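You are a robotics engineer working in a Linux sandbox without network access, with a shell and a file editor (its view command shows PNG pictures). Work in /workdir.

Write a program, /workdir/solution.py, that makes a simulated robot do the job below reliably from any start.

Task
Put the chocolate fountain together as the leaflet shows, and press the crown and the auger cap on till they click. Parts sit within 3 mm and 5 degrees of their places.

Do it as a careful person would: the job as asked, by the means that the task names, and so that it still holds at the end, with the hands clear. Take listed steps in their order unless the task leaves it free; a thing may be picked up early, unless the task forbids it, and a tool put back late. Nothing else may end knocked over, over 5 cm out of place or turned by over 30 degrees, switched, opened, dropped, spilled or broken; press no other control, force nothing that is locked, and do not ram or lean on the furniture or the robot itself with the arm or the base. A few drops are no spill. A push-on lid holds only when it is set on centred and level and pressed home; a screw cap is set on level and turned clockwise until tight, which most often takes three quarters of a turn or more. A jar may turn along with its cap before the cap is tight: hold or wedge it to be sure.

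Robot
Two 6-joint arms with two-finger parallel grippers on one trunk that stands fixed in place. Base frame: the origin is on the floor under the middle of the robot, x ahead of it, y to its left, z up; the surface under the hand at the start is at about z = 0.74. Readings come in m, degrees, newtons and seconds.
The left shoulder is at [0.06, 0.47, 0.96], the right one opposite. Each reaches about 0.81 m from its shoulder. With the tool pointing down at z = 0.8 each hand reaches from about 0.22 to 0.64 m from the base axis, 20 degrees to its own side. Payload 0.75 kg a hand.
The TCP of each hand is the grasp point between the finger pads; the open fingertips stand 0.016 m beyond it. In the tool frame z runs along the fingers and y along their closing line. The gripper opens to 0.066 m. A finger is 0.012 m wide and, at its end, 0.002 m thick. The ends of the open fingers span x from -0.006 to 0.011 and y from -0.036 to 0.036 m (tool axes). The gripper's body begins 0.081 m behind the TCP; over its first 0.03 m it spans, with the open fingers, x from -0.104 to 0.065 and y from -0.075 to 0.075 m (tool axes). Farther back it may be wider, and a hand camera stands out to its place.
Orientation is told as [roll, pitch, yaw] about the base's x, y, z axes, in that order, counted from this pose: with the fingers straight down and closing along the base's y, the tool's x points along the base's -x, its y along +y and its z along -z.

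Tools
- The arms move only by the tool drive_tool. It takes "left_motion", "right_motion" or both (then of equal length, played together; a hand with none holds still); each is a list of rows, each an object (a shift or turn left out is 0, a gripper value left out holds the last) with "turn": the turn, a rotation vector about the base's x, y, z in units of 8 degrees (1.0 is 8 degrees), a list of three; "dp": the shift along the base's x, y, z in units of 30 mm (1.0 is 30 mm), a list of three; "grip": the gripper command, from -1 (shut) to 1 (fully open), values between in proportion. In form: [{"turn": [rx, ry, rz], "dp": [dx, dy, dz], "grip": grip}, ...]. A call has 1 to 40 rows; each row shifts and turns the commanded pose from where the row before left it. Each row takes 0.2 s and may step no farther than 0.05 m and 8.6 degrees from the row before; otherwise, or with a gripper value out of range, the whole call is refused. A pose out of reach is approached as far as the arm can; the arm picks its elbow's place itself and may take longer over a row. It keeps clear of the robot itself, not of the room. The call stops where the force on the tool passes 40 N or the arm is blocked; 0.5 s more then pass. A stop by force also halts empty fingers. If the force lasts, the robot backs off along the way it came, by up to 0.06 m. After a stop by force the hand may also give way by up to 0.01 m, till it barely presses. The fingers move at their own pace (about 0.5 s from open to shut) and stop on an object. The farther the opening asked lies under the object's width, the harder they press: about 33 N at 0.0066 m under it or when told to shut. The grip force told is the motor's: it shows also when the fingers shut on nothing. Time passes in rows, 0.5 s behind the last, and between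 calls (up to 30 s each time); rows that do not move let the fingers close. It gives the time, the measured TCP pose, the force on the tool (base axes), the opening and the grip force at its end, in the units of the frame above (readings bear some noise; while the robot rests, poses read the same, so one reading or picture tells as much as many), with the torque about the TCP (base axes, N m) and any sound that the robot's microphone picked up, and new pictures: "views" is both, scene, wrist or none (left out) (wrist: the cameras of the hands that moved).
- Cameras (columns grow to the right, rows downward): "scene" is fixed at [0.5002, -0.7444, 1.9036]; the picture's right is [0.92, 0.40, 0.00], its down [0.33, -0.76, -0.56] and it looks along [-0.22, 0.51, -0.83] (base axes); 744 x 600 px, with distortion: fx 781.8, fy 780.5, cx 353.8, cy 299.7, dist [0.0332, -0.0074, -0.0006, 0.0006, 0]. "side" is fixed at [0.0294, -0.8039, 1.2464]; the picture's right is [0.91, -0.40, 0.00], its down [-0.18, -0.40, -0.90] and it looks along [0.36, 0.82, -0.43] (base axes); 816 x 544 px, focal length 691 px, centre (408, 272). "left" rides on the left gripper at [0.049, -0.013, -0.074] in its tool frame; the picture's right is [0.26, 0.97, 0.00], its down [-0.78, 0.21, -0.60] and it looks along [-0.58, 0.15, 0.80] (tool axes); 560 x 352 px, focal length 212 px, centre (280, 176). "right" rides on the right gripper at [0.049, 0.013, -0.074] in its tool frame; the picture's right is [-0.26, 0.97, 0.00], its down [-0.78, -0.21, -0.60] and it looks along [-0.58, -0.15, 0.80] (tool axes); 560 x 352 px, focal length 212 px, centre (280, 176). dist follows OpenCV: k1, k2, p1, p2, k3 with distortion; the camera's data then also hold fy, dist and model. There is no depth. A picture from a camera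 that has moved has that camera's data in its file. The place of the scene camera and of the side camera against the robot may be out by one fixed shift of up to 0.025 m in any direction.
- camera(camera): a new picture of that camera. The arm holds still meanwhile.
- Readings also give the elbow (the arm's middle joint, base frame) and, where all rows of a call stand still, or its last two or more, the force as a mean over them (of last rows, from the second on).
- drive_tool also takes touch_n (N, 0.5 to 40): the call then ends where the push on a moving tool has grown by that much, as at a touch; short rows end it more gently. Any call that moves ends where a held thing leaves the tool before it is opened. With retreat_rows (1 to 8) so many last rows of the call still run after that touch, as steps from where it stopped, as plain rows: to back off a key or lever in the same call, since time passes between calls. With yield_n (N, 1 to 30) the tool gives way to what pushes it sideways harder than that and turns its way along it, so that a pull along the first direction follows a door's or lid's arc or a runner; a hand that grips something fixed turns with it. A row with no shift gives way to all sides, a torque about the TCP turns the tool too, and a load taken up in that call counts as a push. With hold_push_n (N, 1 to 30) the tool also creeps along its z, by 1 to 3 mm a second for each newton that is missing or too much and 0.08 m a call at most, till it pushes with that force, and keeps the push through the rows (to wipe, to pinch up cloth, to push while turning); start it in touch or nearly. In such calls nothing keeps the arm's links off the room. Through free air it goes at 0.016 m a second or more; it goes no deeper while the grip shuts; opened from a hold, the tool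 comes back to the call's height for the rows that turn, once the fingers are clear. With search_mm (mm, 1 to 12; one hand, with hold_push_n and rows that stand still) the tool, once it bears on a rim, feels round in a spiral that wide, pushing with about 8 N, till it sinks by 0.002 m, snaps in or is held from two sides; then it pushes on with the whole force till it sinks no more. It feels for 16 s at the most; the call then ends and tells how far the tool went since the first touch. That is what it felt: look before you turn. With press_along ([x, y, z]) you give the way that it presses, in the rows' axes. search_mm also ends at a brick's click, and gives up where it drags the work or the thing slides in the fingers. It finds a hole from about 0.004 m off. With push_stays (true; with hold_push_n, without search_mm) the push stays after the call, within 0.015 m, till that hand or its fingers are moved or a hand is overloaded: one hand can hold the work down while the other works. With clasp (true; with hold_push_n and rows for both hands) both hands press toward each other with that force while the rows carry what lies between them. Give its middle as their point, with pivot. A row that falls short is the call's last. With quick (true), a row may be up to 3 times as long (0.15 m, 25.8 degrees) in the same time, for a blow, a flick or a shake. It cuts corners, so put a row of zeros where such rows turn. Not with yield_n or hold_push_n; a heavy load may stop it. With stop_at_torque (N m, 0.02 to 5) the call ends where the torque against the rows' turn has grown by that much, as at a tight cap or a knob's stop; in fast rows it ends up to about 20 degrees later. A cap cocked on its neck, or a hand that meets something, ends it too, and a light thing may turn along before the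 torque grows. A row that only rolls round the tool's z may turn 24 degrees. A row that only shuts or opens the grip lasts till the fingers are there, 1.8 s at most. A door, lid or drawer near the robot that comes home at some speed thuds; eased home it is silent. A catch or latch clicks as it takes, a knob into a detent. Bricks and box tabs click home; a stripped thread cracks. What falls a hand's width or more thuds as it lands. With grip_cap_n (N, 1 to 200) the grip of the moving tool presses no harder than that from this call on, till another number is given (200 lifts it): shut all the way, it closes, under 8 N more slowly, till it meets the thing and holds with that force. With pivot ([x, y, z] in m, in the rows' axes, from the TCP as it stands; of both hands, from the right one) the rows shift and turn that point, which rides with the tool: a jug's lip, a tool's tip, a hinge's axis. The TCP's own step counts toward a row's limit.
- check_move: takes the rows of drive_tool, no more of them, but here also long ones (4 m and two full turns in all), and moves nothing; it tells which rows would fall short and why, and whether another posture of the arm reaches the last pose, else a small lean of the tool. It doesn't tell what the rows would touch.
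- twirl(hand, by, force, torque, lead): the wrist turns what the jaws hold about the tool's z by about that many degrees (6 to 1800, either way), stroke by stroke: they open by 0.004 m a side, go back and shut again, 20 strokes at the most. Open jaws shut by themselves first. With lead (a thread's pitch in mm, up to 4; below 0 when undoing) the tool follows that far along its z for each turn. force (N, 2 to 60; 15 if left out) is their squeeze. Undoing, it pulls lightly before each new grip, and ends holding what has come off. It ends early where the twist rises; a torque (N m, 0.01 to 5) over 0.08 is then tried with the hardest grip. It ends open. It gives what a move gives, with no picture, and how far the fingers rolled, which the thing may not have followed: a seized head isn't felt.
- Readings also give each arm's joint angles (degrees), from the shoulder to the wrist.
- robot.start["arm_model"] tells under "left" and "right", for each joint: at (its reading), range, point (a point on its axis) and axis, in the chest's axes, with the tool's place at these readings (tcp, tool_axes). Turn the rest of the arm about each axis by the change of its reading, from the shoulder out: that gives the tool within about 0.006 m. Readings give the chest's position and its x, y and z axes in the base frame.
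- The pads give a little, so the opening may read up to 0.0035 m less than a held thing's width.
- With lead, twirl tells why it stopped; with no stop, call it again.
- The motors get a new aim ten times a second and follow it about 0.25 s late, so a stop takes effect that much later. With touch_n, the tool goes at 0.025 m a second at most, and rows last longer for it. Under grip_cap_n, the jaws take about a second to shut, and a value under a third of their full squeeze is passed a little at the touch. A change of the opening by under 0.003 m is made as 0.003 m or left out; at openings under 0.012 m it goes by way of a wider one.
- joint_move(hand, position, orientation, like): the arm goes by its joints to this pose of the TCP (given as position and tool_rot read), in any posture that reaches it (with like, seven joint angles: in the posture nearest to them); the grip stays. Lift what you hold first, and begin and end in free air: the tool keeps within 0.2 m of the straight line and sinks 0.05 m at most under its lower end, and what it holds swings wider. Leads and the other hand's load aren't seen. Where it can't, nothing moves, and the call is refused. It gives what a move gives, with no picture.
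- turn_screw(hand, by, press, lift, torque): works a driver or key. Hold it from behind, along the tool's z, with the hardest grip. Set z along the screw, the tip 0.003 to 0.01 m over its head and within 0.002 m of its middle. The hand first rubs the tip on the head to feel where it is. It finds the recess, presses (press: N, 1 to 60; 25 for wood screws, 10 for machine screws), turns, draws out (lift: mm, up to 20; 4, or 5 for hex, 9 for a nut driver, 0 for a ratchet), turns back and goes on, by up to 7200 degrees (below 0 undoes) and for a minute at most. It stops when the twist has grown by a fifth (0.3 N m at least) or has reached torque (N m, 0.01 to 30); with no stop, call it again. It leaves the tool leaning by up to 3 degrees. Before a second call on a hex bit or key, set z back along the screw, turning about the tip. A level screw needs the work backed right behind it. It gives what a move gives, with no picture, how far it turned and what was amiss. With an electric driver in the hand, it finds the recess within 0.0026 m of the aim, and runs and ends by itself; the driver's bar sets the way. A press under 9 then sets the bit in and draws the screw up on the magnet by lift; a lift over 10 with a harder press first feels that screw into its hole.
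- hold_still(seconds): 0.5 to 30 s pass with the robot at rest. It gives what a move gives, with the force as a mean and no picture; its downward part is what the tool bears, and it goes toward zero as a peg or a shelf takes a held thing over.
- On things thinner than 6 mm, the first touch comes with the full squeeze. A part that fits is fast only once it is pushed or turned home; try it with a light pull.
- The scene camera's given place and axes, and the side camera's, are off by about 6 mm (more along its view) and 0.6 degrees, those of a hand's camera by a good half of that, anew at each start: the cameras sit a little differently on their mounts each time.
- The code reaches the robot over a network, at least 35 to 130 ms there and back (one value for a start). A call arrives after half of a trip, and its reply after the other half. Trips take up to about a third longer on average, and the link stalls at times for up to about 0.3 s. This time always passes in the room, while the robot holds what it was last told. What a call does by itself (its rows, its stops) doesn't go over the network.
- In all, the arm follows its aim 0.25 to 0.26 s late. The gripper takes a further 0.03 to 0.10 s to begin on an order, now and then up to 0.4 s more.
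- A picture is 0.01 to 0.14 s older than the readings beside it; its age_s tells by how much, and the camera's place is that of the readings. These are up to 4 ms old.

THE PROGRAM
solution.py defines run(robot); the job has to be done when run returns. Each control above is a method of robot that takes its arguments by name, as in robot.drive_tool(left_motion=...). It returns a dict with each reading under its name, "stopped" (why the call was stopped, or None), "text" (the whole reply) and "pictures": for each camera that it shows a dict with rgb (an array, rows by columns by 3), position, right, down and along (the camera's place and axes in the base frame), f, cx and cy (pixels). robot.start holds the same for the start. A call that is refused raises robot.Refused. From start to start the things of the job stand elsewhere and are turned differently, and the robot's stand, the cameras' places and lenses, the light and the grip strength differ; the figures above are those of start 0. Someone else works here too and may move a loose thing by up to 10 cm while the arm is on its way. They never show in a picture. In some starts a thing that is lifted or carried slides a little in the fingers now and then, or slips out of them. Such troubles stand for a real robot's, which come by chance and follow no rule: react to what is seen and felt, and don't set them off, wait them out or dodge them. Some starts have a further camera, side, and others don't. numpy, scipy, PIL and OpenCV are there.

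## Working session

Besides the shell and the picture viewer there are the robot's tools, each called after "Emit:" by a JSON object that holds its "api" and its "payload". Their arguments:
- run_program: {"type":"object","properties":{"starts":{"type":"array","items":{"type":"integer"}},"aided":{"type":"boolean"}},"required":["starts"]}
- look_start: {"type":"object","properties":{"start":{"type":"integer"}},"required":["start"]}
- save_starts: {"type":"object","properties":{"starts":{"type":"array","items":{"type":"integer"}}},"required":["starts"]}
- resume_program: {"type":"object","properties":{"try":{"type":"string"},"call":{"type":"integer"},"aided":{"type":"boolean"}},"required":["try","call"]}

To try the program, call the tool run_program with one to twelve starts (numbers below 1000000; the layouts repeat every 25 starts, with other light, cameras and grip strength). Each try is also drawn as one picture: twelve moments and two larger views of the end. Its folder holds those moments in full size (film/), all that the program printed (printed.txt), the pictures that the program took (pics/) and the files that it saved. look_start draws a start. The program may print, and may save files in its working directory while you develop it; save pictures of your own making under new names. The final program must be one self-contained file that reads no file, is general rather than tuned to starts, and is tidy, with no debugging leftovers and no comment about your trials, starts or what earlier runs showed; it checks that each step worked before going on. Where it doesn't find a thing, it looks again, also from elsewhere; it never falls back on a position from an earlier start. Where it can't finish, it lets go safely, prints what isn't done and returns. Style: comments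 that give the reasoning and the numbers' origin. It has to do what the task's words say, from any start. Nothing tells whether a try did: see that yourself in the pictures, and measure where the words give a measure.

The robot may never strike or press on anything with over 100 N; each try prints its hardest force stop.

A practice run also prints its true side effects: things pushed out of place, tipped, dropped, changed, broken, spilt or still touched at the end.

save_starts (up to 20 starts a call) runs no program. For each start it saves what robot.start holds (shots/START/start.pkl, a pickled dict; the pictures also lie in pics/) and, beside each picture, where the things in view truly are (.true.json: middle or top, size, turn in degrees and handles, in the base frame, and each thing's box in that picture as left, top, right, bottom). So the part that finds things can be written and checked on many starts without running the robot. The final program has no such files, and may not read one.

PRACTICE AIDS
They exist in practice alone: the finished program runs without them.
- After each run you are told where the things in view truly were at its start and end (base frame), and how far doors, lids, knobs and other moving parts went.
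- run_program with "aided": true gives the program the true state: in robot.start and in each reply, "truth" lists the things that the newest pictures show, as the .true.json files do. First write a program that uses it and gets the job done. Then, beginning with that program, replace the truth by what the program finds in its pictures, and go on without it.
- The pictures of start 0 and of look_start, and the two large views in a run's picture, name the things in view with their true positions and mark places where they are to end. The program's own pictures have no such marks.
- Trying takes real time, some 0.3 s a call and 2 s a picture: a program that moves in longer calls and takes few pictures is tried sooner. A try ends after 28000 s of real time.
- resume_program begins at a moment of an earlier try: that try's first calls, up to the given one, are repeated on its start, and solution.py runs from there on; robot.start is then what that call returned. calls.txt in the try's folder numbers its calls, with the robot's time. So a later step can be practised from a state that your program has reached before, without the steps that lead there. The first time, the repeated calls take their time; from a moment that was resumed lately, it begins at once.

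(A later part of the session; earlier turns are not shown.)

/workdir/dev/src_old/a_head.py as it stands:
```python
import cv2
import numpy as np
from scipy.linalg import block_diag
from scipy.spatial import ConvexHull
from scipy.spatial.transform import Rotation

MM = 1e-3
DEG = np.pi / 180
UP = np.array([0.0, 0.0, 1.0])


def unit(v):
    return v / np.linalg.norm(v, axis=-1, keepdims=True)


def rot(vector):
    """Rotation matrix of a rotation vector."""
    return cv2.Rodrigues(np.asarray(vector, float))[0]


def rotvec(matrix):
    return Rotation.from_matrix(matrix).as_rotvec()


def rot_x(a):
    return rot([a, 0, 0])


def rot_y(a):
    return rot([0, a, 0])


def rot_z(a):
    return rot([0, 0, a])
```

```bash
cd /workdir && ls && wc -l src/*.py dev/*.py dev/*.sh && cat dev/build.sh && cat dev/n.sh
```

```text
__pycache__
dev
pics
runs
shots
solution.py
src
start0
truth.txt
    38 src/a_head.py
   377 src/b_fit.py
    49 src/c_model.py
   344 src/d_arm.py
   206 src/e_see.py
   151 src/f_room.py
   134 src/g_plan.py
   398 src/h_job.py
    28 dev/aims.py
    61 dev/ba.py
    17 dev/det1.py
    35 dev/e1.py
    55 dev/e2.py
    16 dev/e3.py
     8 dev/e4.py
   192 dev/e5.py
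   197 dev/e6.py
    25 dev/e7.py
     6 dev/ed.py
    31 dev/err1.py
    30 dev/err2.py
    86 dev/explib.py
    15 dev/fing0.py
    10 dev/fing1.py
    20 dev/fing2.py
    49 dev/fing3.py
    14 dev/fing4.py
    36 dev/geo.py
    51 dev/geo2.py
    19 dev/geo3.py
    44 dev/geo4.py
    13 dev/mont.py
    49 dev/plan1.py
    53 dev/plan2.py
    25 dev/plan3.py
    60 dev/play.py
   121 dev/rec.py
    10 dev/t1.py
    10 dev/t2.py
     9 dev/t3.py
    14 dev/t4.py
     7 dev/t5.py
     4 dev/t6.py
     9 dev/t7.py
     4 dev/t8.py
    77 dev/vis.py
     9 dev/z1.py
    16 dev/zoom.py
     5 dev/build.sh
     3 dev/n.sh
  3240 total
#!/bin/sh
# build.sh [experiment [run call]]: development build with a recorder
cd /workdir; cat src/[a-y]_*.py ${1:+dev/$1.py} dev/rec.py > solution.py
[ -n "$2" ] && echo "RESUME = ('$2', $3)" >> solution.py
python -m py_compile solution.py
#!/bin/sh
# n.sh run [from-pattern]: compact notes
grep -v "in hand" /workdir/runs/$1/notes.txt | sed -e 's/| fountain.*//' -e 's/stopped in row.*limit/FORCE/' -e 's/(the readings.*//' | cut -c1-150 | sed -n "/${2:-.}/,\$p"
```

```bash
cd /workdir && cat src/a_head.py src/b_fit.py src/c_model.py
```

```text
from collections import namedtuple

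import cv2
import numpy as np
from scipy.linalg import block_diag
from scipy.spatial import ConvexHull, cKDTree
from scipy.spatial.transform import Rotation

MM = 1e-3
DEG = np.pi / 180
UP = np.array([0.0, 0.0, 1.0])


def unit(v):
    return v / np.linalg.norm(v, axis=-1, keepdims=True)


def rot(vector):
    """Rotation matrix of a rotation vector."""
    return cv2.Rodrigues(np.asarray(vector, float))[0]


def rotvec(matrix):
    return Rotation.from_matrix(matrix).as_rotvec()


def rot_x(a):
    return rot([a, 0, 0])


def rot_y(a):
    return rot([0, a, 0])


def rot_z(a):
    return rot([0, 0, a])


# ---------------------------------------------------------------------------
# Fitting shapes to pictures
# ---------------------------------------------------------------------------

class Frame:
    """A pose relative to a parent frame (or the world) that a fit may move.

    `spread` says how far: six standard deviations (shift, then turn, in the
    parent's axes) or their covariance.  Without it the frame stays as it is.
    """

    def __init__(self, R=None, t=(0, 0, 0), parent=None, spread=None, shape=None):
        self.R = np.eye(3) if R is None else np.array(R, float)
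        self.t = np.array(t, float)
        self.parent, self.shape = parent, shape
        self.expect(spread)

    def expect(self, spread):
        """Take the present pose as the expected one."""
        self.R0, self.t0, self.cov = self.R.copy(), self.t.copy(), None
        if spread is not None:
            spread = np.asarray(spread, float)
            self.cov = np.diag(spread ** 2) if spread.ndim == 1 else spread

    def offset(self):
        return np.r_[self.t - self.t0, rotvec(self.R @ self.R0.T)]

    def world(self):
        if self.parent is None:
            return self.R, self.t
        R, t = self.parent.world()
        return R @ self.R, R @ self.t + t

    def chain(self):
        return [self] + (self.parent.chain() if self.parent else [])


class Turned:
    """A solid of revolution about z.

    The profile lists (radius, height) in mm, up the outside and down the
    inside.  A third entry of 0 marks a corner that shows no line of its own.
    """

    def __init__(self, profile):
        self.rz = np.array([p[:2] for p in profile], float) * MM
        self.sharp = np.array([len(p) < 3 for p in profile])
        self.side = np.diff(self.rz, axis=0)
        self.normal = unit(np.c_[self.side[:, 1], -self.side[:, 0]])
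        self.radius, self.height = self.rz.max(axis=0)
        self.middle, self.bound = self.height / 2 * UP, np.hypot(self.radius, self.height / 2)

    def edges(self, eye, step):
        """Points and tangents of the rims and outlines that face the eye, and their place on the profile."""
        rho, bearing = np.hypot(eye[0], eye[1]), np.arctan2(eye[1], eye[0])
        r, z = self.rz.T
        last = len(self.side) - 1
        count = np.where(r > 0, np.clip(2 * np.pi * r / step, 12, 140), 0).astype(int)
        corner = np.repeat(np.arange(len(r)), count)
        phi = np.concatenate([np.arange(n) * 2 * np.pi / max(n, 1) for n in count])
        to_eye = np.c_[rho * np.cos(phi) - r[corner], eye[2] - z[corner]]
        before = (self.normal[np.clip(corner - 1, 0, last)] * to_eye).sum(1) > 0
        after = (self.normal[np.clip(corner, 0, last)] * to_eye).sum(1) > 0
        keep = (before != after) | (self.sharp[corner] & before)
        rims = keep.sum()
        where, phi = [corner[keep].astype(float)], [phi[keep]]
        for i, (n_r, n_z) in enumerate(self.normal):
            if n_r > 0.05:
                grazing = (r[i] - n_z / n_r * (eye[2] - z[i])) / max(rho, 1e-6)
                if abs(grazing) < 1:
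                    n = int(np.clip(np.linalg.norm(self.side[i]) / step, 1, 40))
                    where.append(np.tile(i + (np.arange(n) + 0.5) / n, 2))
                    phi.append(np.repeat([np.arccos(grazing), -np.arccos(grazing)], n))
        where, phi = np.concatenate(where), np.concatenate(phi) + bearing
        index = np.arange(len(r))
        c, s, radius = np.cos(phi), np.sin(phi), np.interp(where, index, r)
        points = np.c_[radius * c, radius * s, np.interp(where, index, z)]
        side = self.side[np.minimum(where.astype(int), last)]
        tangents = unit(np.c_[side[:, 0] * c, side[:, 0] * s, side[:, 1]])
        tangents[:rims] = np.c_[-s, c, 0 * c][:rims]
        return points, tangents, where

    def hides(self, eye, points, margin=1.5 * MM):
        """Whether the way from the eye to each point meets the surface."""
        ray = points - eye
        end = (1 - margin / np.linalg.norm(ray, axis=1))[:, None]
        n_r, n_z = self.normal.T
        k0 = (self.normal * self.rz[:-1]).sum(1) - n_z * eye[2]
        k1 = -n_z * ray[:, 2:]
        flat_a, flat_b = (ray[:, :2] ** 2).sum(1)[:, None], (ray[:, :2] @ eye[:2])[:, None]
        flat_c = eye[:2] @ eye[:2]
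        a = n_r ** 2 * flat_a - k1 ** 2
        b = n_r ** 2 * flat_b - k0 * k1
        disc = b * b - a * (n_r ** 2 * flat_c - k0 ** 2)
        disc = np.where(abs(n_r) < 1e-9, 0, disc)
        root = np.sqrt(np.maximum(disc, 0))
        a = np.where(abs(a) < 1e-18, 1e-18, a)
        hit = np.zeros(len(points), bool)
        for s in ((-b - root) / a, (-b + root) / a):
            d_r = np.sqrt(np.maximum(flat_c + s * (2 * flat_b + s * flat_a), 0)) - self.rz[:-1, 0]
            d_z = eye[2] + s * ray[:, 2:] - self.rz[:-1, 1]
            along = (d_r * self.side[:, 0] + d_z * self.side[:, 1]) / (self.side ** 2).sum(1)
            on_cone = abs(d_r * n_r + d_z * n_z) < 1e-5
            hit |= ((disc >= 0) & (s > 0) & (s < end) & (along >= 0) & (along <= 1) & on_cone).any(1)
        return hit


class Screw(Turned):
    """A turned core with a thin right-handed flight round it: its radius, first and last height, pitch (mm)."""

    THICKNESS = 1.6 * MM

    def __init__(self, profile, radius, low, high, pitch):
        super().__init__(profile)
        self.radius, self.low, self.high, self.pitch = np.multiply([radius, low, high, pitch], MM)

    def edges(self, eye, step):
        points, tangents, where = super().edges(eye, step)
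        turns = (self.high - self.low) / self.pitch
        share = np.linspace(0, turns, int(turns * np.clip(2 * np.pi * self.radius / step, 10, 40)))
        c, s, z = np.cos(2 * np.pi * share), np.sin(2 * np.pi * share), self.low + self.pitch * share
        # Of the rim's two edges the one that stands out against what lies behind is taken.
        rim = np.c_[self.radius * c, self.radius * s, z]
        outward = np.sign(((eye - rim)[:, :2] * rim[:, :2]).sum(1))
        rim[:, 2] -= outward * np.sign(eye[2] - z) * self.THICKNESS / 2
        along = unit(np.c_[-s, c, 0 * z + self.pitch / (2 * np.pi * self.radius)])
        return np.vstack([points, rim]), np.vstack([tangents, along]), np.r_[where, -1 - share]

    def hides(self, eye, points, margin=1.5 * MM):
        ray = points - eye
        a, b = (ray[:, :2] ** 2).sum(1) + 1e-12, ray[:, :2] @ eye[:2]
        root = np.sqrt(np.maximum(b * b - a * (eye[:2] @ eye[:2] - self.radius ** 2), 0))
        end = 1 - 2 * margin / np.linalg.norm(ray, axis=1)
        enter, leave = np.clip((-b - root) / a, 0, end), np.clip((-b + root) / a, 0, end)
        way = eye + np.linspace(enter, leave, 5)[..., None] * ray
        turn = np.unwrap(np.arctan2(way[..., 1], way[..., 0]), axis=0) / (2 * np.pi)
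        layer = np.floor((way[..., 2] - self.low) / self.pitch - turn)
        within = (way[1:, :, 2] + way[:-1, :, 2] > 2 * self.low) & (way[1:, :, 2] + way[:-1, :, 2] < 2 * self.high)
        return super().hides(eye, points, margin) | ((layer[1:] != layer[:-1]) & within).any(0)


class Block:
    """A convex solid that hides what lies behind it, with some straight edges to fit."""

    def __init__(self, corners, lines=()):
        self.corners = np.array(corners, float) * MM
        self.planes = ConvexHull(self.corners).equations
        self.middle = self.corners.mean(0)
        self.bound = np.linalg.norm(self.corners - self.middle, axis=1).max()
        self.lines = np.array(lines, float).reshape(-1, 2, 3) * MM

    def edges(self, eye, step):
        points, tangents, where = [np.zeros((0, 3))], [np.zeros((0, 3))], [np.zeros(0)]
        for i, (a, b) in enumerate(self.lines):
            share = np.linspace(0.12, 0.88, int(np.clip(np.linalg.norm(b - a) / step, 8, 30)))
            points.append(a + share[:, None] * (b - a))
            tangents.append(np.tile(unit(b - a), (len(share), 1)))
            where.append(i + share)
        return np.vstack(points), np.vstack(tangents), np.concatenate(where)

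    def hides(self, eye, points, margin=0.5 * MM):
        """Whether the way from the eye to each point passes within the margin of the solid."""
        outside = self.planes[:, :3] @ eye + self.planes[:, 3] - margin
        rate = (points - eye) @ self.planes[:, :3].T
        cross = -outside / np.where(abs(rate) < 1e-12, 1e-12, rate)
        enter = np.where(rate < 0, cross, 0).max(1)
        leave = np.where(rate >= 0, cross, 1).min(1)
        return np.maximum(enter, 0) < np.minimum(leave, 1)


class View:
    """A picture and the frame of its camera (x right, y down, z along the view)."""

    def __init__(self, picture, frame=None):
        self.rgb = np.asarray(picture["rgb"], np.float32) / 255
        self.focal = np.array([picture["f"], picture.get("fy", picture["f"])], float)
        self.centre = np.array([picture["cx"], picture["cy"]], float) - 0.5   # pixel centres are whole numbers
        self.dist = picture.get("dist")
        axes = np.array([picture[k] for k in ("right", "down", "along")], float).T
        self.frame = frame or Frame(Rotation.from_matrix(axes).as_matrix(), picture["position"])
        self.size = np.array(self.rgb.shape[1::-1])
        self.fingers, self.cache = [], {}

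    def project(self, points):
        """Pixels of world points; what is behind the camera lands far outside."""
        R, t = self.frame.world()
        local = (points - t) @ R
        xy = local[..., :2] / np.maximum(local[..., 2:], 1e-3)
        if self.dist is not None:
            square = np.minimum((xy ** 2).sum(-1, keepdims=True), 1)
            xy = xy * (1 + square * (self.dist[0] + square * self.dist[1]))
        return np.where(local[..., 2:] > 0.01, xy * self.focal + self.centre, -1e4)

    def inside(self, pixels, border=2):
        return ((pixels >= border) & (pixels <= self.size - 1 - border)).all(-1)

    def sample(self, pixels, image=None):
        """Colours (or the values of another image of this size) at an array of pixels."""
        image = self.rgb if image is None else image
        flat = np.asarray(pixels, np.float32).reshape(-1, 2)
        grid = np.resize(flat, (len(flat) // 1024 + 1, 1024, 2))
        values = cv2.remap(image, grid, None, cv2.INTER_LINEAR, borderMode=cv2.BORDER_REPLICATE)
        return values.reshape((-1,) + image.shape[2:])[:len(flat)].reshape(pixels.shape[:-1] + image.shape[2:])

    def gradients(self, blur):
        """Products of the colour gradients (xx, xy, yy), relative to the brightness."""
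        if blur not in self.cache:
            smooth = cv2.GaussianBlur(self.rgb, (0, 0), blur)
            level = 0.25 + smooth.mean(2, keepdims=True)
            x, y = (cv2.Sobel(smooth, -1, i, 1 - i, scale=1 / 8) / level for i in (1, 0))
            self.cache[blur] = np.dstack([(x * x).mean(2), (x * y).mean(2), (y * y).mean(2)])
        return self.cache[blur]

    def clear(self, points, bodies=()):
        """Which of these points neither the bodies nor the camera's own fingers hide."""
        eye = self.frame.world()[1]
        rays, seen = unit(points - eye), np.ones(len(points), bool)
        for body in self.fingers + list(bodies):
            R, t = body.world()
            middle = t + R @ body.shape.middle - eye
            near = seen & (middle @ middle - (rays @ middle) ** 2 < (body.shape.bound + MM) ** 2)
            if near.any():
                seen[near] = ~body.shape.hides(R.T @ (eye - t), (points[near] - t) @ R)
        return seen

    def outline(self, body, others, spacing=3.0):
        """The edge points of a body that this view shows: world points, pixels, pixel normals, places."""
        R, t = body.world()
        eye = self.frame.world()[1]
        step = spacing * np.linalg.norm(eye - t) / self.focal[0]
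        points, tangents, where = body.shape.edges(R.T @ (eye - t), step)
        points, tangents = points @ R.T + t, tangents @ R.T
        keep = self.inside(self.project(points), 3)
        others = [other for other in others if other is not body or isinstance(body.shape, Turned)]
        keep[keep] = self.clear(points[keep], others)
        points, pixels = points[keep], self.project(points[keep])
        along = unit(self.project(points + 1e-5 * tangents[keep]) - pixels + 1e-12)
        return points, pixels, np.c_[along[:, 1], -along[:, 0]], where[keep]

    def contrast(self, pixels, normals, reach):
        """How fast the colour changes across each edge, every half pixel from -reach to reach."""
        offsets = np.arange(-2 * reach - 5, 2 * reach + 6) / 2
        lines = pixels[:, None] + offsets[:, None] * normals[:, None]
        sideways = 1.2 * np.c_[-normals[:, 1], normals[:, 0]][:, None]
        colour = sum(self.sample(lines + k * sideways) for k in (-1, 0, 1)) / 3
        slope = (3 * (colour[:, 4:-2] - colour[:, 2:-4]) + 2.5 * (colour[:, 5:-1] - colour[:, 1:-5])
                 + (colour[:, 6:] - colour[:, :-6])) / 11
        # Relative to the brightness, so that edges in the shade count as much as those in the light.
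        level = 0.25 + colour.mean(axis=(1, 2))[:, None]
        return offsets[3:-3], np.sqrt((slope ** 2).mean(2)) / level

    def nearest_edges(self, pixels, normals, reach):
        """For each point the offset of the likeliest picture edge, and how clear it is (0 to 1)."""
        offsets, contrast = self.contrast(pixels, normals, int(np.ceil(reach)))
        before, middle, after = contrast[:, :-2], contrast[:, 1:-1], contrast[:, 2:]
        peak = (middle >= before) & (middle > after)
        merit = peak * np.sqrt(middle) * np.exp(-(offsets[1:-1] / reach) ** 2)
        best = np.arange(len(pixels)), merit.argmax(1)
        a, b, c = before[best], middle[best], after[best]
        offset = offsets[1:-1][best[1]] + 0.25 * (a - c) / np.minimum(a - 2 * b + c, -1e-9) * peak[best]
        # Grain and wood figure stay under 0.012; from 0.04 on an edge is beyond doubt.
        return offset, peak[best] * np.clip((b - 0.012) / 0.028, 0, 1)


def best_shift(views, body, others, shifts, blur=1.2):
    """The one of these world shifts that lays the body's edges best on the views' edges, and how well."""
    total, count = np.zeros(len(shifts)), 0
    for view in views:
        points, _, normals, _ = view.outline(body, [body] + list(others), spacing=4.0)
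        if len(points):
            pixels = view.project(points + shifts[:, None])
            xx, xy, yy = np.moveaxis(view.sample(pixels, view.gradients(blur)), -1, 0)
            n_x, n_y = normals.T
            across = np.sqrt(np.maximum(xx * n_x ** 2 + 2 * xy * n_x * n_y + yy * n_y ** 2, 0))
            along = np.sqrt(np.maximum(xx + yy - across ** 2, 0))
            clear = np.maximum(across - 1.5 * along, 0)   # an edge that runs another way doesn't count
            total += (view.inside(pixels) * clear / (clear + 0.04 / blur)).sum(1)
            count += len(points)
    best = total.argmax()
    return shifts[best], total[best] / max(count, 1)


def lattice(*axes):
    """All combinations of steps along some axes, each given as (direction, half width, step)."""
    shifts = np.zeros((1, 3))
    for direction, half, step in axes:
        n = int(round(half / step))
        shifts = (shifts[:, None] + np.outer(np.arange(-n, n + 1) * step, direction)).reshape(-1, 3)
    return shifts


class Fit:
    """Moves the free frames until the bodies' edges lie on the edges in the views.

    `reaches` are the search widths in pixels, from coarse to fine; `blocks`
    are further bodies that only hide things.  `tied` names frames that err
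    together, with their joint covariance.
    """

    PIXEL_NOISE = 1.0   # neighbouring points share their errors, so more than one point's own scatter
    DEPTH_DOUBT = 0.03  # a body's size in a picture tells its distance no better than this share

    def __init__(self, views, bodies, blocks=(), reaches=(6, 4, 3, 2, 1.5, 1.5), tied=((), np.eye(0))):
        self.views, self.bodies, self.blocks = views, list(bodies), list(blocks)
        self.free, spreads = list(tied[0]), [tied[1]]
        for frame in [f for end in self.bodies + [v.frame for v in views] for f in end.chain()]:
            if frame.cov is not None and frame not in self.free:
                self.free.append(frame)
                spreads.append(frame.cov)
        self.prior = np.linalg.inv(block_diag(*spreads))
        self.farther = {}   # by view and body: the share by which the body looks farther off than it is
        for reach in reaches:
            self.match(reach)
            self.solve(reach)

    def match(self, reach):
        self.matches = []
        for view in self.views:
            for body in self.bodies:
                points, pixels, normals, where = view.outline(body, self.bodies + self.blocks)
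                if len(points):
                    R, t = body.world()
                    ray = t + R @ body.shape.middle - view.frame.world()[1]
                    pixels = view.project(points + self.farther.setdefault((view, body), 0.0) * ray)
                    offset, clear = view.nearest_edges(pixels, normals, reach)
                    self.matches.append(dict(view=view, body=body, points=points, pixels=pixels, normals=normals,
                                             where=where, ray=ray, offset=offset, clear=clear))

    def jacobian(self, match):
        """Pixels that each edge point moves along its normal per unit of each free pose value, and of depth."""
        view, points = match["view"], match["points"]
        R, t = view.frame.world()
        local, n = (points - t) @ R, match["normals"] * view.focal
        slope = np.c_[n, -(n * local[:, :2]).sum(1) / local[:, 2]] / local[:, 2:] @ R.T
        match["slope"] = slope
        J = np.zeros((len(points), 6 * len(self.free)))
        for i, frame in enumerate(self.free):
            sign = (frame in match["body"].chain()) - (frame in view.frame.chain())
            if sign:
                axes = frame.parent.world()[0] if frame.parent else np.eye(3)
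                J[:, 6 * i:6 * i + 6] = sign * np.c_[slope @ axes, np.cross(points - frame.world()[1], slope) @ axes]
        return J, slope @ match["ray"]

    def solve(self, reach):
        """One Gauss-Newton step in which far-off points count for less and less."""
        n, pairs = 6 * len(self.free), [(m["view"], m["body"]) for m in self.matches]
        prior = block_diag(self.prior, np.eye(len(pairs)) / self.DEPTH_DOUBT ** 2)
        pull = -prior @ np.concatenate([f.offset() for f in self.free] + [[self.farther[p] for p in pairs]])
        offset = np.concatenate([[]] + [m["offset"] for m in self.matches])
        clear = np.concatenate([[]] + [m["clear"] for m in self.matches])
        ends = np.cumsum([0] + [len(m["offset"]) for m in self.matches])
        J, step = np.zeros((len(offset), len(pull))), np.zeros(len(pull))
        for i, m in enumerate(self.matches):
            J[ends[i]:ends[i + 1], :n], J[ends[i]:ends[i + 1], n + i] = self.jacobian(m)
        for width in (0.7, 0.45, 0.3, 0.3):
            weight = clear / (1 + ((offset - J @ step) / (width * reach)) ** 2) ** 2 / self.PIXEL_NOISE ** 2
            normal = prior + J.T @ (weight[:, None] * J)
            step = np.linalg.solve(normal, pull + J.T @ (weight * offset))
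        self.cov, rest = np.linalg.inv(normal)[:n, :n], offset - J @ step
        for i, m in enumerate(self.matches):
            m["rest"] = rest[ends[i]:ends[i + 1]]
            self.farther[pairs[i]] += step[n + i]
        for i, frame in enumerate(self.free):
            frame.t = frame.t + step[6 * i:6 * i + 3]
            frame.R = rot(step[6 * i + 3:6 * i + 6]) @ frame.R

    def spread(self, frame):
        i = 6 * self.free.index(frame)
        return self.cov[i:i + 6, i:i + 6]

    def support(self, bodies=None):
        """How many edge points found their edge, and their share of those in view."""
        chosen = [m for m in self.matches if m["body"] in (bodies or self.bodies)]
        found = sum((m["clear"] * np.exp(-(m["rest"] / 0.8) ** 2)).sum() for m in chosen)
        return found, found / max(1, sum(len(m["rest"]) for m in chosen))


# ---------------------------------------------------------------------------
# The hands and the parts (mm, measured from close pictures)
# ---------------------------------------------------------------------------

SIDE = {"left": -1, "right": 1}

# The finger on the tool's +y side, shut.  Its three straight outlines (the tip
# and the two flanks) tell where the hand's camera sits against the fingers.
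FINGER_LINES = np.array([[[9.58, 0, 15.66], [0.54, -0.16, 15.41]],
                         [[-1.1, -0.1, 15.64], [-25.38, 6.61, -51.6]],
                         [[8.15, 2.18, 16.69], [17.81, 22.43, -30.63]]])
FINGER_BLADE = [[9.6, 0, 15.7], [-1.1, 0, 15.7], [8.6, 2.3, 16.3], [-1, 2.3, 16], [-28, 7.4, -59],
                [17.8, 22.5, -30.6], [18, 4.6, -30.6], [-21, 30, -55], [20, 7.4, -59], [20, 35, -59]]
FINGER_KNUCKLE = [[x, y, z] for y in (6, 36)
                  for x, z in ((18, -35), (27, -45), (28, -54), (21, -60), (21, -85), (-20, -85), (-20, -58))]
FINGER_BLOCKS = {s: (Block(np.multiply(FINGER_BLADE, [1, s, 1]), FINGER_LINES * [1, s, 1]),
                     Block(np.multiply(FINGER_KNUCKLE, [1, s, 1]))) for s in (-1, 1)}


def fingers(tool, opening):
    """The two blades and the two knuckles of a hand at this opening."""
    return [Frame(t=[0, s * opening / 2, 0], parent=tool, shape=FINGER_BLOCKS[s][i]) for i in (0, 1) for s in (-1, 1)]


def tier(bore, *dome):
    """A steel dome with a collar, from its bore and the dome's outline from the rim up."""
    return Turned([(bore, 0, 0), (dome[0], 0), *[(*corner, 0) for corner in dome[1:]],
                   (22.9, 16.1), (22.9, 30), (bore, 30), (bore, 0, 0)])


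SHAPES = {
    "base": Turned([(0, 8), (63.2, 8), (61.5, 58, 0), (57, 69.3, 0), (71.6, 69.3), (77.4, 83.4, 0), (81, 90),
                    (75.9, 90), (70, 72.2), (14.5, 66.1), (14.5, 76), (12.5, 78), (3.9, 78), (3.9, 101, 0),
                    (2.9, 102, 0), (0, 102)]),
    "bearing": Turned([(4.6, 0), (13.45, 0), (13.45, 8), (4.6, 8), (4.6, 0)]),
    "auger": Screw([(0, 0), (13.5, 0), (13.5, 18.5), (6.35, 18.5, 0), (6.35, 142.5), (2.9, 142.5, 0), (2.9, 178, 0),
                    (0, 178)], radius=13.25, low=18.15, high=134, pitch=16.94),
    "tower": Turned([(15, 0, 0), (21.9, 0), (21.9, 39.5), (18.1, 39.5), (18.1, 165.5, 0), (15.9, 168, 0), (15, 168),
                     (15, 0, 0)]),
    "large tier": tier(18.4, 56, (54.4, 5.6), (47.4, 11.3), (35.3, 15.2)),
    "medium tier": tier(18.5, 46, (44.5, 6.4), (39.7, 11.5), (31.7, 15.6)),
    "small tier": tier(18.6, 36, (35.2, 6.2), (32.2, 11.8), (28, 15.6)),
    "spacer": Turned([(18.6, 0.6), (23, 0.6), (23, 12), (18.6, 12), (18.6, 0.6)]),
    "crown": Turned([(0, 0), (22.55, 0), (22.55, 13.2, 0), (26.95, 22), (25.4, 22, 0), (21.15, 14.1), (3.75, 14.1),
                     (3.75, 11, 0)]),
    "cap": Turned([(0, 0), (9, 0), (9, 15.3, 0), (6, 20), (0, 20)]),
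}
```

```bash
cd /workdir && cat src/d_arm.py
```

```text
# ---------------------------------------------------------------------------
# The arms
# ---------------------------------------------------------------------------

# Lengths and joint ranges as in robot.start["arm_model"]; the ranges less a margin.
SHOULDER = np.array([0.06, 0.47, 0.96])
UPPER_ARM, FOREARM, HAND = np.array([0.06, 0.0, 0.30]), 0.30, 0.1998
LOWEST = np.radians([-170, -98, 6, -170, -100, -170])
HIGHEST = np.radians([170, 66, 174, 170, 121, 170])
FINGERS_DOWN = np.diag([-1.0, 1.0, -1.0])
WIDEST = 0.066
TCP = np.zeros(3)
PAD = np.array([4.3, 0, 11]) * MM   # the middle of the fingers' ends, which can close 5 mm over the table
TIP = np.array([9, 0, 16]) * MM     # their lowest corner when the hand is tilted
LEVEL = np.zeros(3)                 # the attitude with the fingers straight down


class Trouble(Exception):
    """A step has not worked; the message says what was seen or felt."""


def forward(shoulder, q):
    """Axes and place of the tool at these joint angles, and its Jacobian."""
    upper = rot_z(q[0]) @ rot_y(q[1])
    fore = upper @ rot_y(q[2] - np.pi / 2)
    wrist_axes = fore @ rot_x(q[3]) @ rot_y(q[4])
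    elbow = shoulder + upper @ UPPER_ARM
    wrist = elbow + fore[:, 0] * FOREARM
    tcp = wrist + wrist_axes[:, 0] * HAND
    axes = np.array([UP, upper[:, 1], upper[:, 1], fore[:, 0], wrist_axes[:, 1], wrist_axes[:, 0]])
    levers = tcp - np.array([shoulder, shoulder, elbow, wrist, wrist, wrist])
    return wrist_axes @ rot_x(q[5]) @ rot_y(np.pi / 2), tcp, np.vstack([np.cross(axes, levers).T, axes.T])


def backward(shoulder, target, attitude, point=TCP):
    """Joint angles that bring a point of the tool to the target, and whether they are well within reach.

    The attitude is (tilt, roll, yaw): the fingers point `tilt` above straight
    down and `yaw` to the left of straight away from the shoulder.  Without
    yaw the forearm stays unrolled, so the wrist can straighten without a flip.
    """
    tilt, roll, yaw = attitude
    axes = rot_y(-tilt) @ FINGERS_DOWN @ rot_z(roll)
    x, y, _ = target - shoulder
    aside = (axes @ point)[1] / np.hypot(x, y)
    axes = rot_z(np.arctan2(y, x) - np.arcsin(np.clip(aside, -1, 1)) + yaw) @ axes
    x, y, up = target - axes @ (point + HAND * UP) - shoulder
    out, a, b = np.hypot(x, y), np.linalg.norm(UPPER_ARM), FOREARM
    span = np.clip(np.hypot(out, up), 0.05, a + b - 2 * MM)
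    upper = np.arctan2(up, out) + np.arccos((a * a + span * span - b * b) / (2 * a * span))
    fore = np.arctan2(up, out) - np.arccos((b * b + span * span - a * a) / (2 * b * span))
    lean = np.pi / 2 - upper - np.arctan2(UPPER_ARM[0], UPPER_ARM[2])
    q = np.array([np.arctan2(y, x), lean, np.pi / 2 - fore - lean, 0, np.pi / 2 + fore - tilt, roll])
    if yaw:
        W = rot_y(fore) @ rot_z(-q[0]) @ axes @ rot_y(-np.pi / 2)
        q[3:] = np.arctan2(W[1, 0], -W[2, 0]), np.arccos(W[0, 0]), np.arctan2(W[0, 1], W[0, 2])
    in_front = (target - shoulder)[:2] @ [x, y] > 0 and out > 0.13
    return q, bool(in_front and span < a + b - 12 * MM and (q > LOWEST).all() and (q < HIGHEST).all())


def straight(path, within=7 * DEG):
    """Whether the wrist is nearly straight somewhere on a path of joint angles.

    There the least turn of the tool takes a wide roll of the forearm, and rows of poses can't be followed.
    """
    bends = np.array(path)[:, 4]
    return bends.min() < within and bends.max() > -within


def upright(axis):
    """The attitude at which this direction of the tool points up."""
    # With the fingers nearly straight down, rolling hardly moves the direction.
    roll = np.arctan2(axis[1], -axis[0]) if axis[0] < -0.15 else 0.0
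    turned = rot_z(roll) @ axis
    return np.arctan2(-turned[0], -turned[2]), roll, 0.0


class Lag:
    """How far each joint comes to rest from its aim: it sags, and friction holds it back.

    Both grow with the weight that the joint bears.  The first guess (degrees)
    is a mean of step responses; a Kalman filter follows the arm at hand.
    """

    SCATTER = np.radians([0.06, 0.1, 0.1, 0.2, 0.2, 0.2])   # of where one and the same move ends

    def __init__(self):
        self.terms = np.radians([[0, 0, 0.13, 0], [0.1, 1.22, 0.27, 0.6], [0.03, 0.33, 0.4, 0],
                                 [0, 0, 0.15, 0], [0.12, 0.3, 0.23, 0], [0, 0, 0.1, 0]])
        self.cov = np.tile(np.eye(4) * (0.08 * DEG) ** 2, (6, 1, 1))

    @staticmethod
    def factors(q, way):
        upper, fore, hand = np.sin(q[1] + 0.2), np.sin(q[1] + q[2]), np.sin(q[1] + q[2] + q[4])
        load = np.array([0, 0.8 * upper + 0.45 * fore + 0.1 * hand, fore + 0.25 * hand, 0, hand, 0])
        return np.c_[np.ones(6), load, -way, -way * abs(load)]

    def expected(self, q, way):
        return (self.factors(q, way) * self.terms).sum(1)

    def learn(self, q, way, lag, joints, travel):
        """Take in the lag of some joints; the farther the arm has come, the less its past counts."""
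        factors, miss = self.factors(q, way), np.clip(lag - self.expected(q, way), -0.8 * DEG, 0.8 * DEG)
        wander = self.SCATTER * (0.45 + min(1, travel / (20 * DEG)))
        for j in range(6):
            self.cov[j] += np.diag(np.r_[wander[j], [0.01 * DEG] * 3] ** 2)
            if joints[j]:
                gain = self.cov[j] @ factors[j] / (factors[j] @ self.cov[j] @ factors[j] + self.SCATTER[j] ** 2)
                self.terms[j] += gain * miss[j]
                self.cov[j] -= np.outer(gain, factors[j] @ self.cov[j])


class Rig:
    """The robot, its newest readings, and how many clicks it has heard."""

    # `doubt` is the covariance of both arms' joint offsets and of the base's place.
    # The wrists' offsets make up most of the 2 to 6 degrees that the hands are out.
    FIRST_DOUBT = np.diag(np.r_[np.radians([0.6, 0.6, 0.6, 1.5, 1.5, 2.5] * 2), 10 * MM, 10 * MM, MM] ** 2)

    def __init__(self, robot):
        self.robot, self.reading, self.clicks = robot, dict(robot.start), 0
        self.arms = [Arm(self, name) for name in SIDE]
        self.doubt = self.FIRST_DOUBT.copy()

    def call(self, tool, **arguments):
        try:
            reply = getattr(self.robot, tool)(**arguments)
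        except self.robot.Refused as refusal:
            raise Trouble(f"the robot refused a call: {refusal}") from None
        self.reading.update(reply)
        self.clicks += any(word in str(reply.get("heard")) for word in ("snap", "click"))
        return reply


class Arm:
    """One arm.  All its poses and joint angles are true ones: the readings plus the calibrated offsets."""

    # A fine move begins this far from its end, 12 mm above it, so that friction holds
    # every joint back from the same side each time.
    RUN_UP = np.radians([0.4, -0.8, -0.6, -0.8, 0.7, 0])
    # Turning back by less than a third of a joint's friction isn't worth the jolt.
    LEAST_REVERSAL = np.radians([0.05, 0.28, 0.13, 0.05, 0.08, 0.05])
    SOFTNESS = np.radians([0.3, 0.3, 0.17, 0.5, 0.52, 0.5])   # per N m, from pressing on the table

    def __init__(self, rig, name):
        self.rig, self.name, side = rig, name, SIDE[name]
        self.shoulder = SHOULDER * [1, -side, 1]
        self.mirror = np.array([side, 1, 1, side, 1, side])
        self.offset = np.zeros(6)
        self.lag, self.way = Lag(), np.zeros(6)   # way: the sense in which each joint last turned
        self.run = np.zeros(6)                    # and how far it has turned in that sense
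        self.goal = self.joints()                 # where the last move was meant to end
        self.aim = self.joints()                  # the commanded joint angles, as the robot counts them
        self.attitude, self.seen_at = LEVEL, self.joints()
        self.mount = self.find_mount()

    def find_mount(self):
        """Where the camera sits on the hand: the fingers' outlines in the first picture tell."""
        side = SIDE[self.name]
        along, right = unit(np.array([-0.577, -side * 0.153, 0.802])), np.array([-side * 0.256, 0.967, 0])
        right = unit(right - along * (right @ along))
        mount = Frame(np.c_[right, np.cross(along, right), along], [0.0485, side * 0.013, -0.0743],
                      spread=[3.5 * MM] * 3 + [0.25 * DEG] * 3)
        view = View(self.rig.reading["pictures"][self.name], mount)
        lines = FINGER_LINES + [0, self.opening() / 2 / MM, 0]
        tips = Frame(shape=Block(FINGER_BLADE, np.vstack([lines, lines * [1, -1, 1]])))
        shifts = lattice(([1, 0, 0], 11 * MM, MM), ([0, 1, 0], 11 * MM, MM), (UP, 9 * MM, 3 * MM))
        mount.t = mount.t - best_shift([view], tips, [], shifts, blur=2.0)[0]
        Fit([view], [tips])
        return mount.R, mount.t

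    def around(self, bearing, away, z):
        """The place this far from the shoulder, so many degrees from straight ahead towards the other arm."""
        bearing *= DEG * SIDE[self.name]
        return np.r_[self.shoulder[:2] + away * np.array([np.cos(bearing), np.sin(bearing)]), z]

    def opening(self):
        return self.rig.reading[self.name + "_grip_width"]

    def joints(self):
        """The joint angles; the position reading is finer than theirs and sharpens them."""
        q = np.radians(np.delete(self.rig.reading[self.name + "_joint angles"], 2)) * self.mirror
        _, tcp, J = forward(self.shoulder, q)
        return q + np.linalg.pinv(J[:3]) @ (self.rig.reading[self.name + "_position"] - tcp) + self.offset

    def pose(self):
        return forward(self.shoulder, self.joints())[:2]

    def where(self, point=TCP):
        R, t = self.pose()
        return t + R @ point

    def meant(self, point=TCP):
        """Where the last move was meant to leave a point of the tool, and in what attitude."""
        R, t, _ = forward(self.shoulder, self.goal)
        return t + R @ point, self.attitude

    def order(self, tool, **arguments):
        """Make a call that moves this arm; if it ends early, go on from where the arm is."""
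        reply = self.rig.call(tool, **arguments)
        why = reply.get("stopped") or ("out of reach" in reply["text"] and "out of reach")
        if why:
            self.goal, self.way = self.joints(), np.zeros(6)
            self.aim = self.goal - self.offset
            raise Trouble(f"the {self.name} arm was stopped ({why})")

    def jump(self, aim):
        """Aim at these joint angles by a move of the joints; after this the robot's aim is known exactly."""
        R, t, _ = forward(self.shoulder, aim)
        self.order("joint_move", hand=self.name, position=t.tolist(),
                   orientation=Rotation.from_matrix(R @ FINGERS_DOWN).as_euler("xyz", degrees=True).tolist(),
                   like=np.insert(np.degrees(aim * self.mirror), 2, 0).tolist())
        self.aim = aim

    def swing(self, place, attitude):
        """Go by the joints through free air, from whatever posture the arm is in."""
        start, end = self.joints(), backward(self.shoulder, place, attitude)[0]
        for self.goal in np.linspace(start, end, 2 + int(abs(end - start).max() / (40 * DEG)))[1:]:
            self.jump(self.goal - self.offset)
        self.attitude, self.way = attitude, np.zeros(6)

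    def send(self, rows):
        for first in range(0, len(rows), 40):
            self.order("drive_tool", **{self.name + "_motion": rows[first:first + 40]})

    def drive(self, aims, opening=None):
        """Take the aim through these joint angles."""
        rows = [] if opening is None else [{"grip": float(np.clip(2 * opening / WIDEST - 1, -1, 1))}]
        for aim in aims:
            if straight([self.aim, aim]):
                self.send(rows)
                self.jump(aim)
                rows = []
            else:
                (R, t, _), (next_R, next_t, _) = forward(self.shoulder, self.aim), forward(self.shoulder, aim)
                shift, turn = (next_t - t) / 0.03, rotvec(next_R @ R.T) / (8 * DEG)
                parts = 1 + int(max(np.linalg.norm(shift) / 1.4, np.linalg.norm(turn)))   # within a row's limits
                rows += [{"dp": (shift / parts).tolist(), "turn": (turn / parts).tolist()} for _ in range(parts)]
                self.aim = aim
        self.send(rows)

    def follow(self, path, opening=None, free=True):
        """Take the joints along a path, aiming ahead of it by what they are going to lag.

        `free` says that the path ends in free air, so that its end shows the lag.
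        """
        start, aim, aims = self.goal, self.aim, []
        for q in path:
            change, way = abs(q - self.goal), np.sign(q - self.goal)
            moves = change > np.where(way == self.way, 0.02 * DEG, self.LEAST_REVERSAL)
            self.run = np.where(moves, np.where(way == self.way, self.run, 0) + change, self.run)
            self.way, self.goal = np.where(moves, way, self.way), np.where(moves, q, self.goal)
            aim = np.where(moves, q - self.offset - self.lag.expected(q, self.way), aim)
            aims.append(aim)
        self.drive(aims, opening)
        if np.linalg.norm(self.where() - self.meant()[0]) > 0.04:
            self.goal = self.joints()
            raise Trouble(f"the {self.name} arm didn't get to where it was sent")
        if free:
            self.learn(abs(self.goal - start).max())

    def learn(self, travel=0.0):
        """Note how far those joints lag that have just made a steady move."""
        self.lag.learn(self.goal, self.way, self.joints() - self.offset - self.aim, self.run > 0.35 * DEG, travel)
        self.run = np.zeros(6)

    def line(self, start, end, point=TCP, step=0.025):
        """Joint angles from one (place, attitude) round the shoulder to another, and whether the arm can follow."""
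        ends = []
        for place, attitude in (start, end):
            x, y, _ = place - self.shoulder
            ends.append(np.r_[np.arctan2(y, x), np.hypot(x, y), place[2], attitude])
        change = ends[1] - ends[0]
        length = np.linalg.norm(change[:3] * [max(ends[0][1], ends[1][1]), 1, 1])
        turn = np.hypot(change[3], abs(change[[0, 4, 5]]).sum())
        path, good = [], True
        for share in np.linspace(0, 1, 2 + int(max(length / step, turn / (4.5 * DEG)))):
            bearing, away, z, *attitude = ends[0] + share * change
            place = np.r_[self.shoulder[:2] + away * np.array([np.cos(bearing), np.sin(bearing)]), z]
            q, within = backward(self.shoulder, place, attitude, point)
            good = good and within and (not path or abs(q - path[-1]).max() < 14 * DEG)
            path.append(q)
        return path[1:], good

    def move(self, target, attitude=None, point=TCP, step=0.025, **options):
        """Take a point of the tool to the target, by `step` in each fifth of a second."""
        start = self.meant(point)
        self.attitude = self.attitude if attitude is None else attitude
        self.follow(self.line(start, (target, self.attitude), point, step)[0], **options)

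    def shift(self, by):
        """Move the tool in a straight line without turning it, as far as the arm reaches."""
        q, path = self.goal, []
        R, t, _ = forward(self.shoulder, q)
        for share in np.linspace(0, 1, 2 + int(np.linalg.norm(by) / 0.012))[1:]:
            for _ in range(4):
                now_R, now_t, J = forward(self.shoulder, q)
                miss = np.r_[t + share * by - now_t, rotvec(R @ now_R.T)]
                q = np.clip(q + J.T @ np.linalg.solve(J @ J.T + 0.04 ** 2 * np.eye(6), miss), LOWEST, HIGHEST)
            path.append(q)
        self.follow(path)

    def settle(self, target, attitude, point, within, opening=None):
        """Come down onto the target, again and again till the readings put the point there."""
        path = self.line(self.meant(point), (target, attitude), point, 0.012)[0]
        self.attitude, end = attitude, path[-1]
        for _ in range(5):
            landing = [end + share * self.RUN_UP for share in (1, 0.7, 0.45, 0.2, 0)]
            self.follow([q + self.RUN_UP for q in path] + landing, opening)
            path, miss = [end], target - self.where(point)
            if np.hypot(miss[0], miss[1]) < within and abs(miss[2]) < within + MM:
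                break

    def push(self, point, most):
        """Press straight down with a point of the tool that is in touch, ever harder till a click; then ease off.

        Each joint is aimed past its angle by what it yields under its share of
        the force.  Were they just aimed lower, the hand would shove sideways
        and tip the work.  The shoulder leads; the others are held where they are.
        """
        touch, rest, clicks = self.joints(), self.aim, self.rig.clicks
        R, _, J = forward(self.shoulder, touch)
        yields = -self.SOFTNESS * (J[2] + np.cross(J[3:].T, R @ point)[:, 2])
        correction = np.zeros(6)
        for force in np.arange(3, most + 1, 3):
            self.drive([rest + force * yields + correction])
            if self.rig.clicks > clicks:
                break
            correction -= 0.7 * (self.joints() - touch) * [1, 0, 1, 1, 1, 0]
        self.drive(np.linspace(self.aim, rest, 5)[1:])

    def grip(self, opening):
        self.drive([self.aim] * 2, opening)

    def look(self):
        """A picture from the hand."""
        picture = self.rig.call("camera", camera=self.name)["pictures"][self.name]
        tool = Frame(*self.pose())
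        view = View(picture, Frame(*self.mount, parent=tool))
        view.arm, view.tool, view.fingers = self, tool, fingers(tool, self.opening())
        view.read = self.joints() - self.offset
        return view
```

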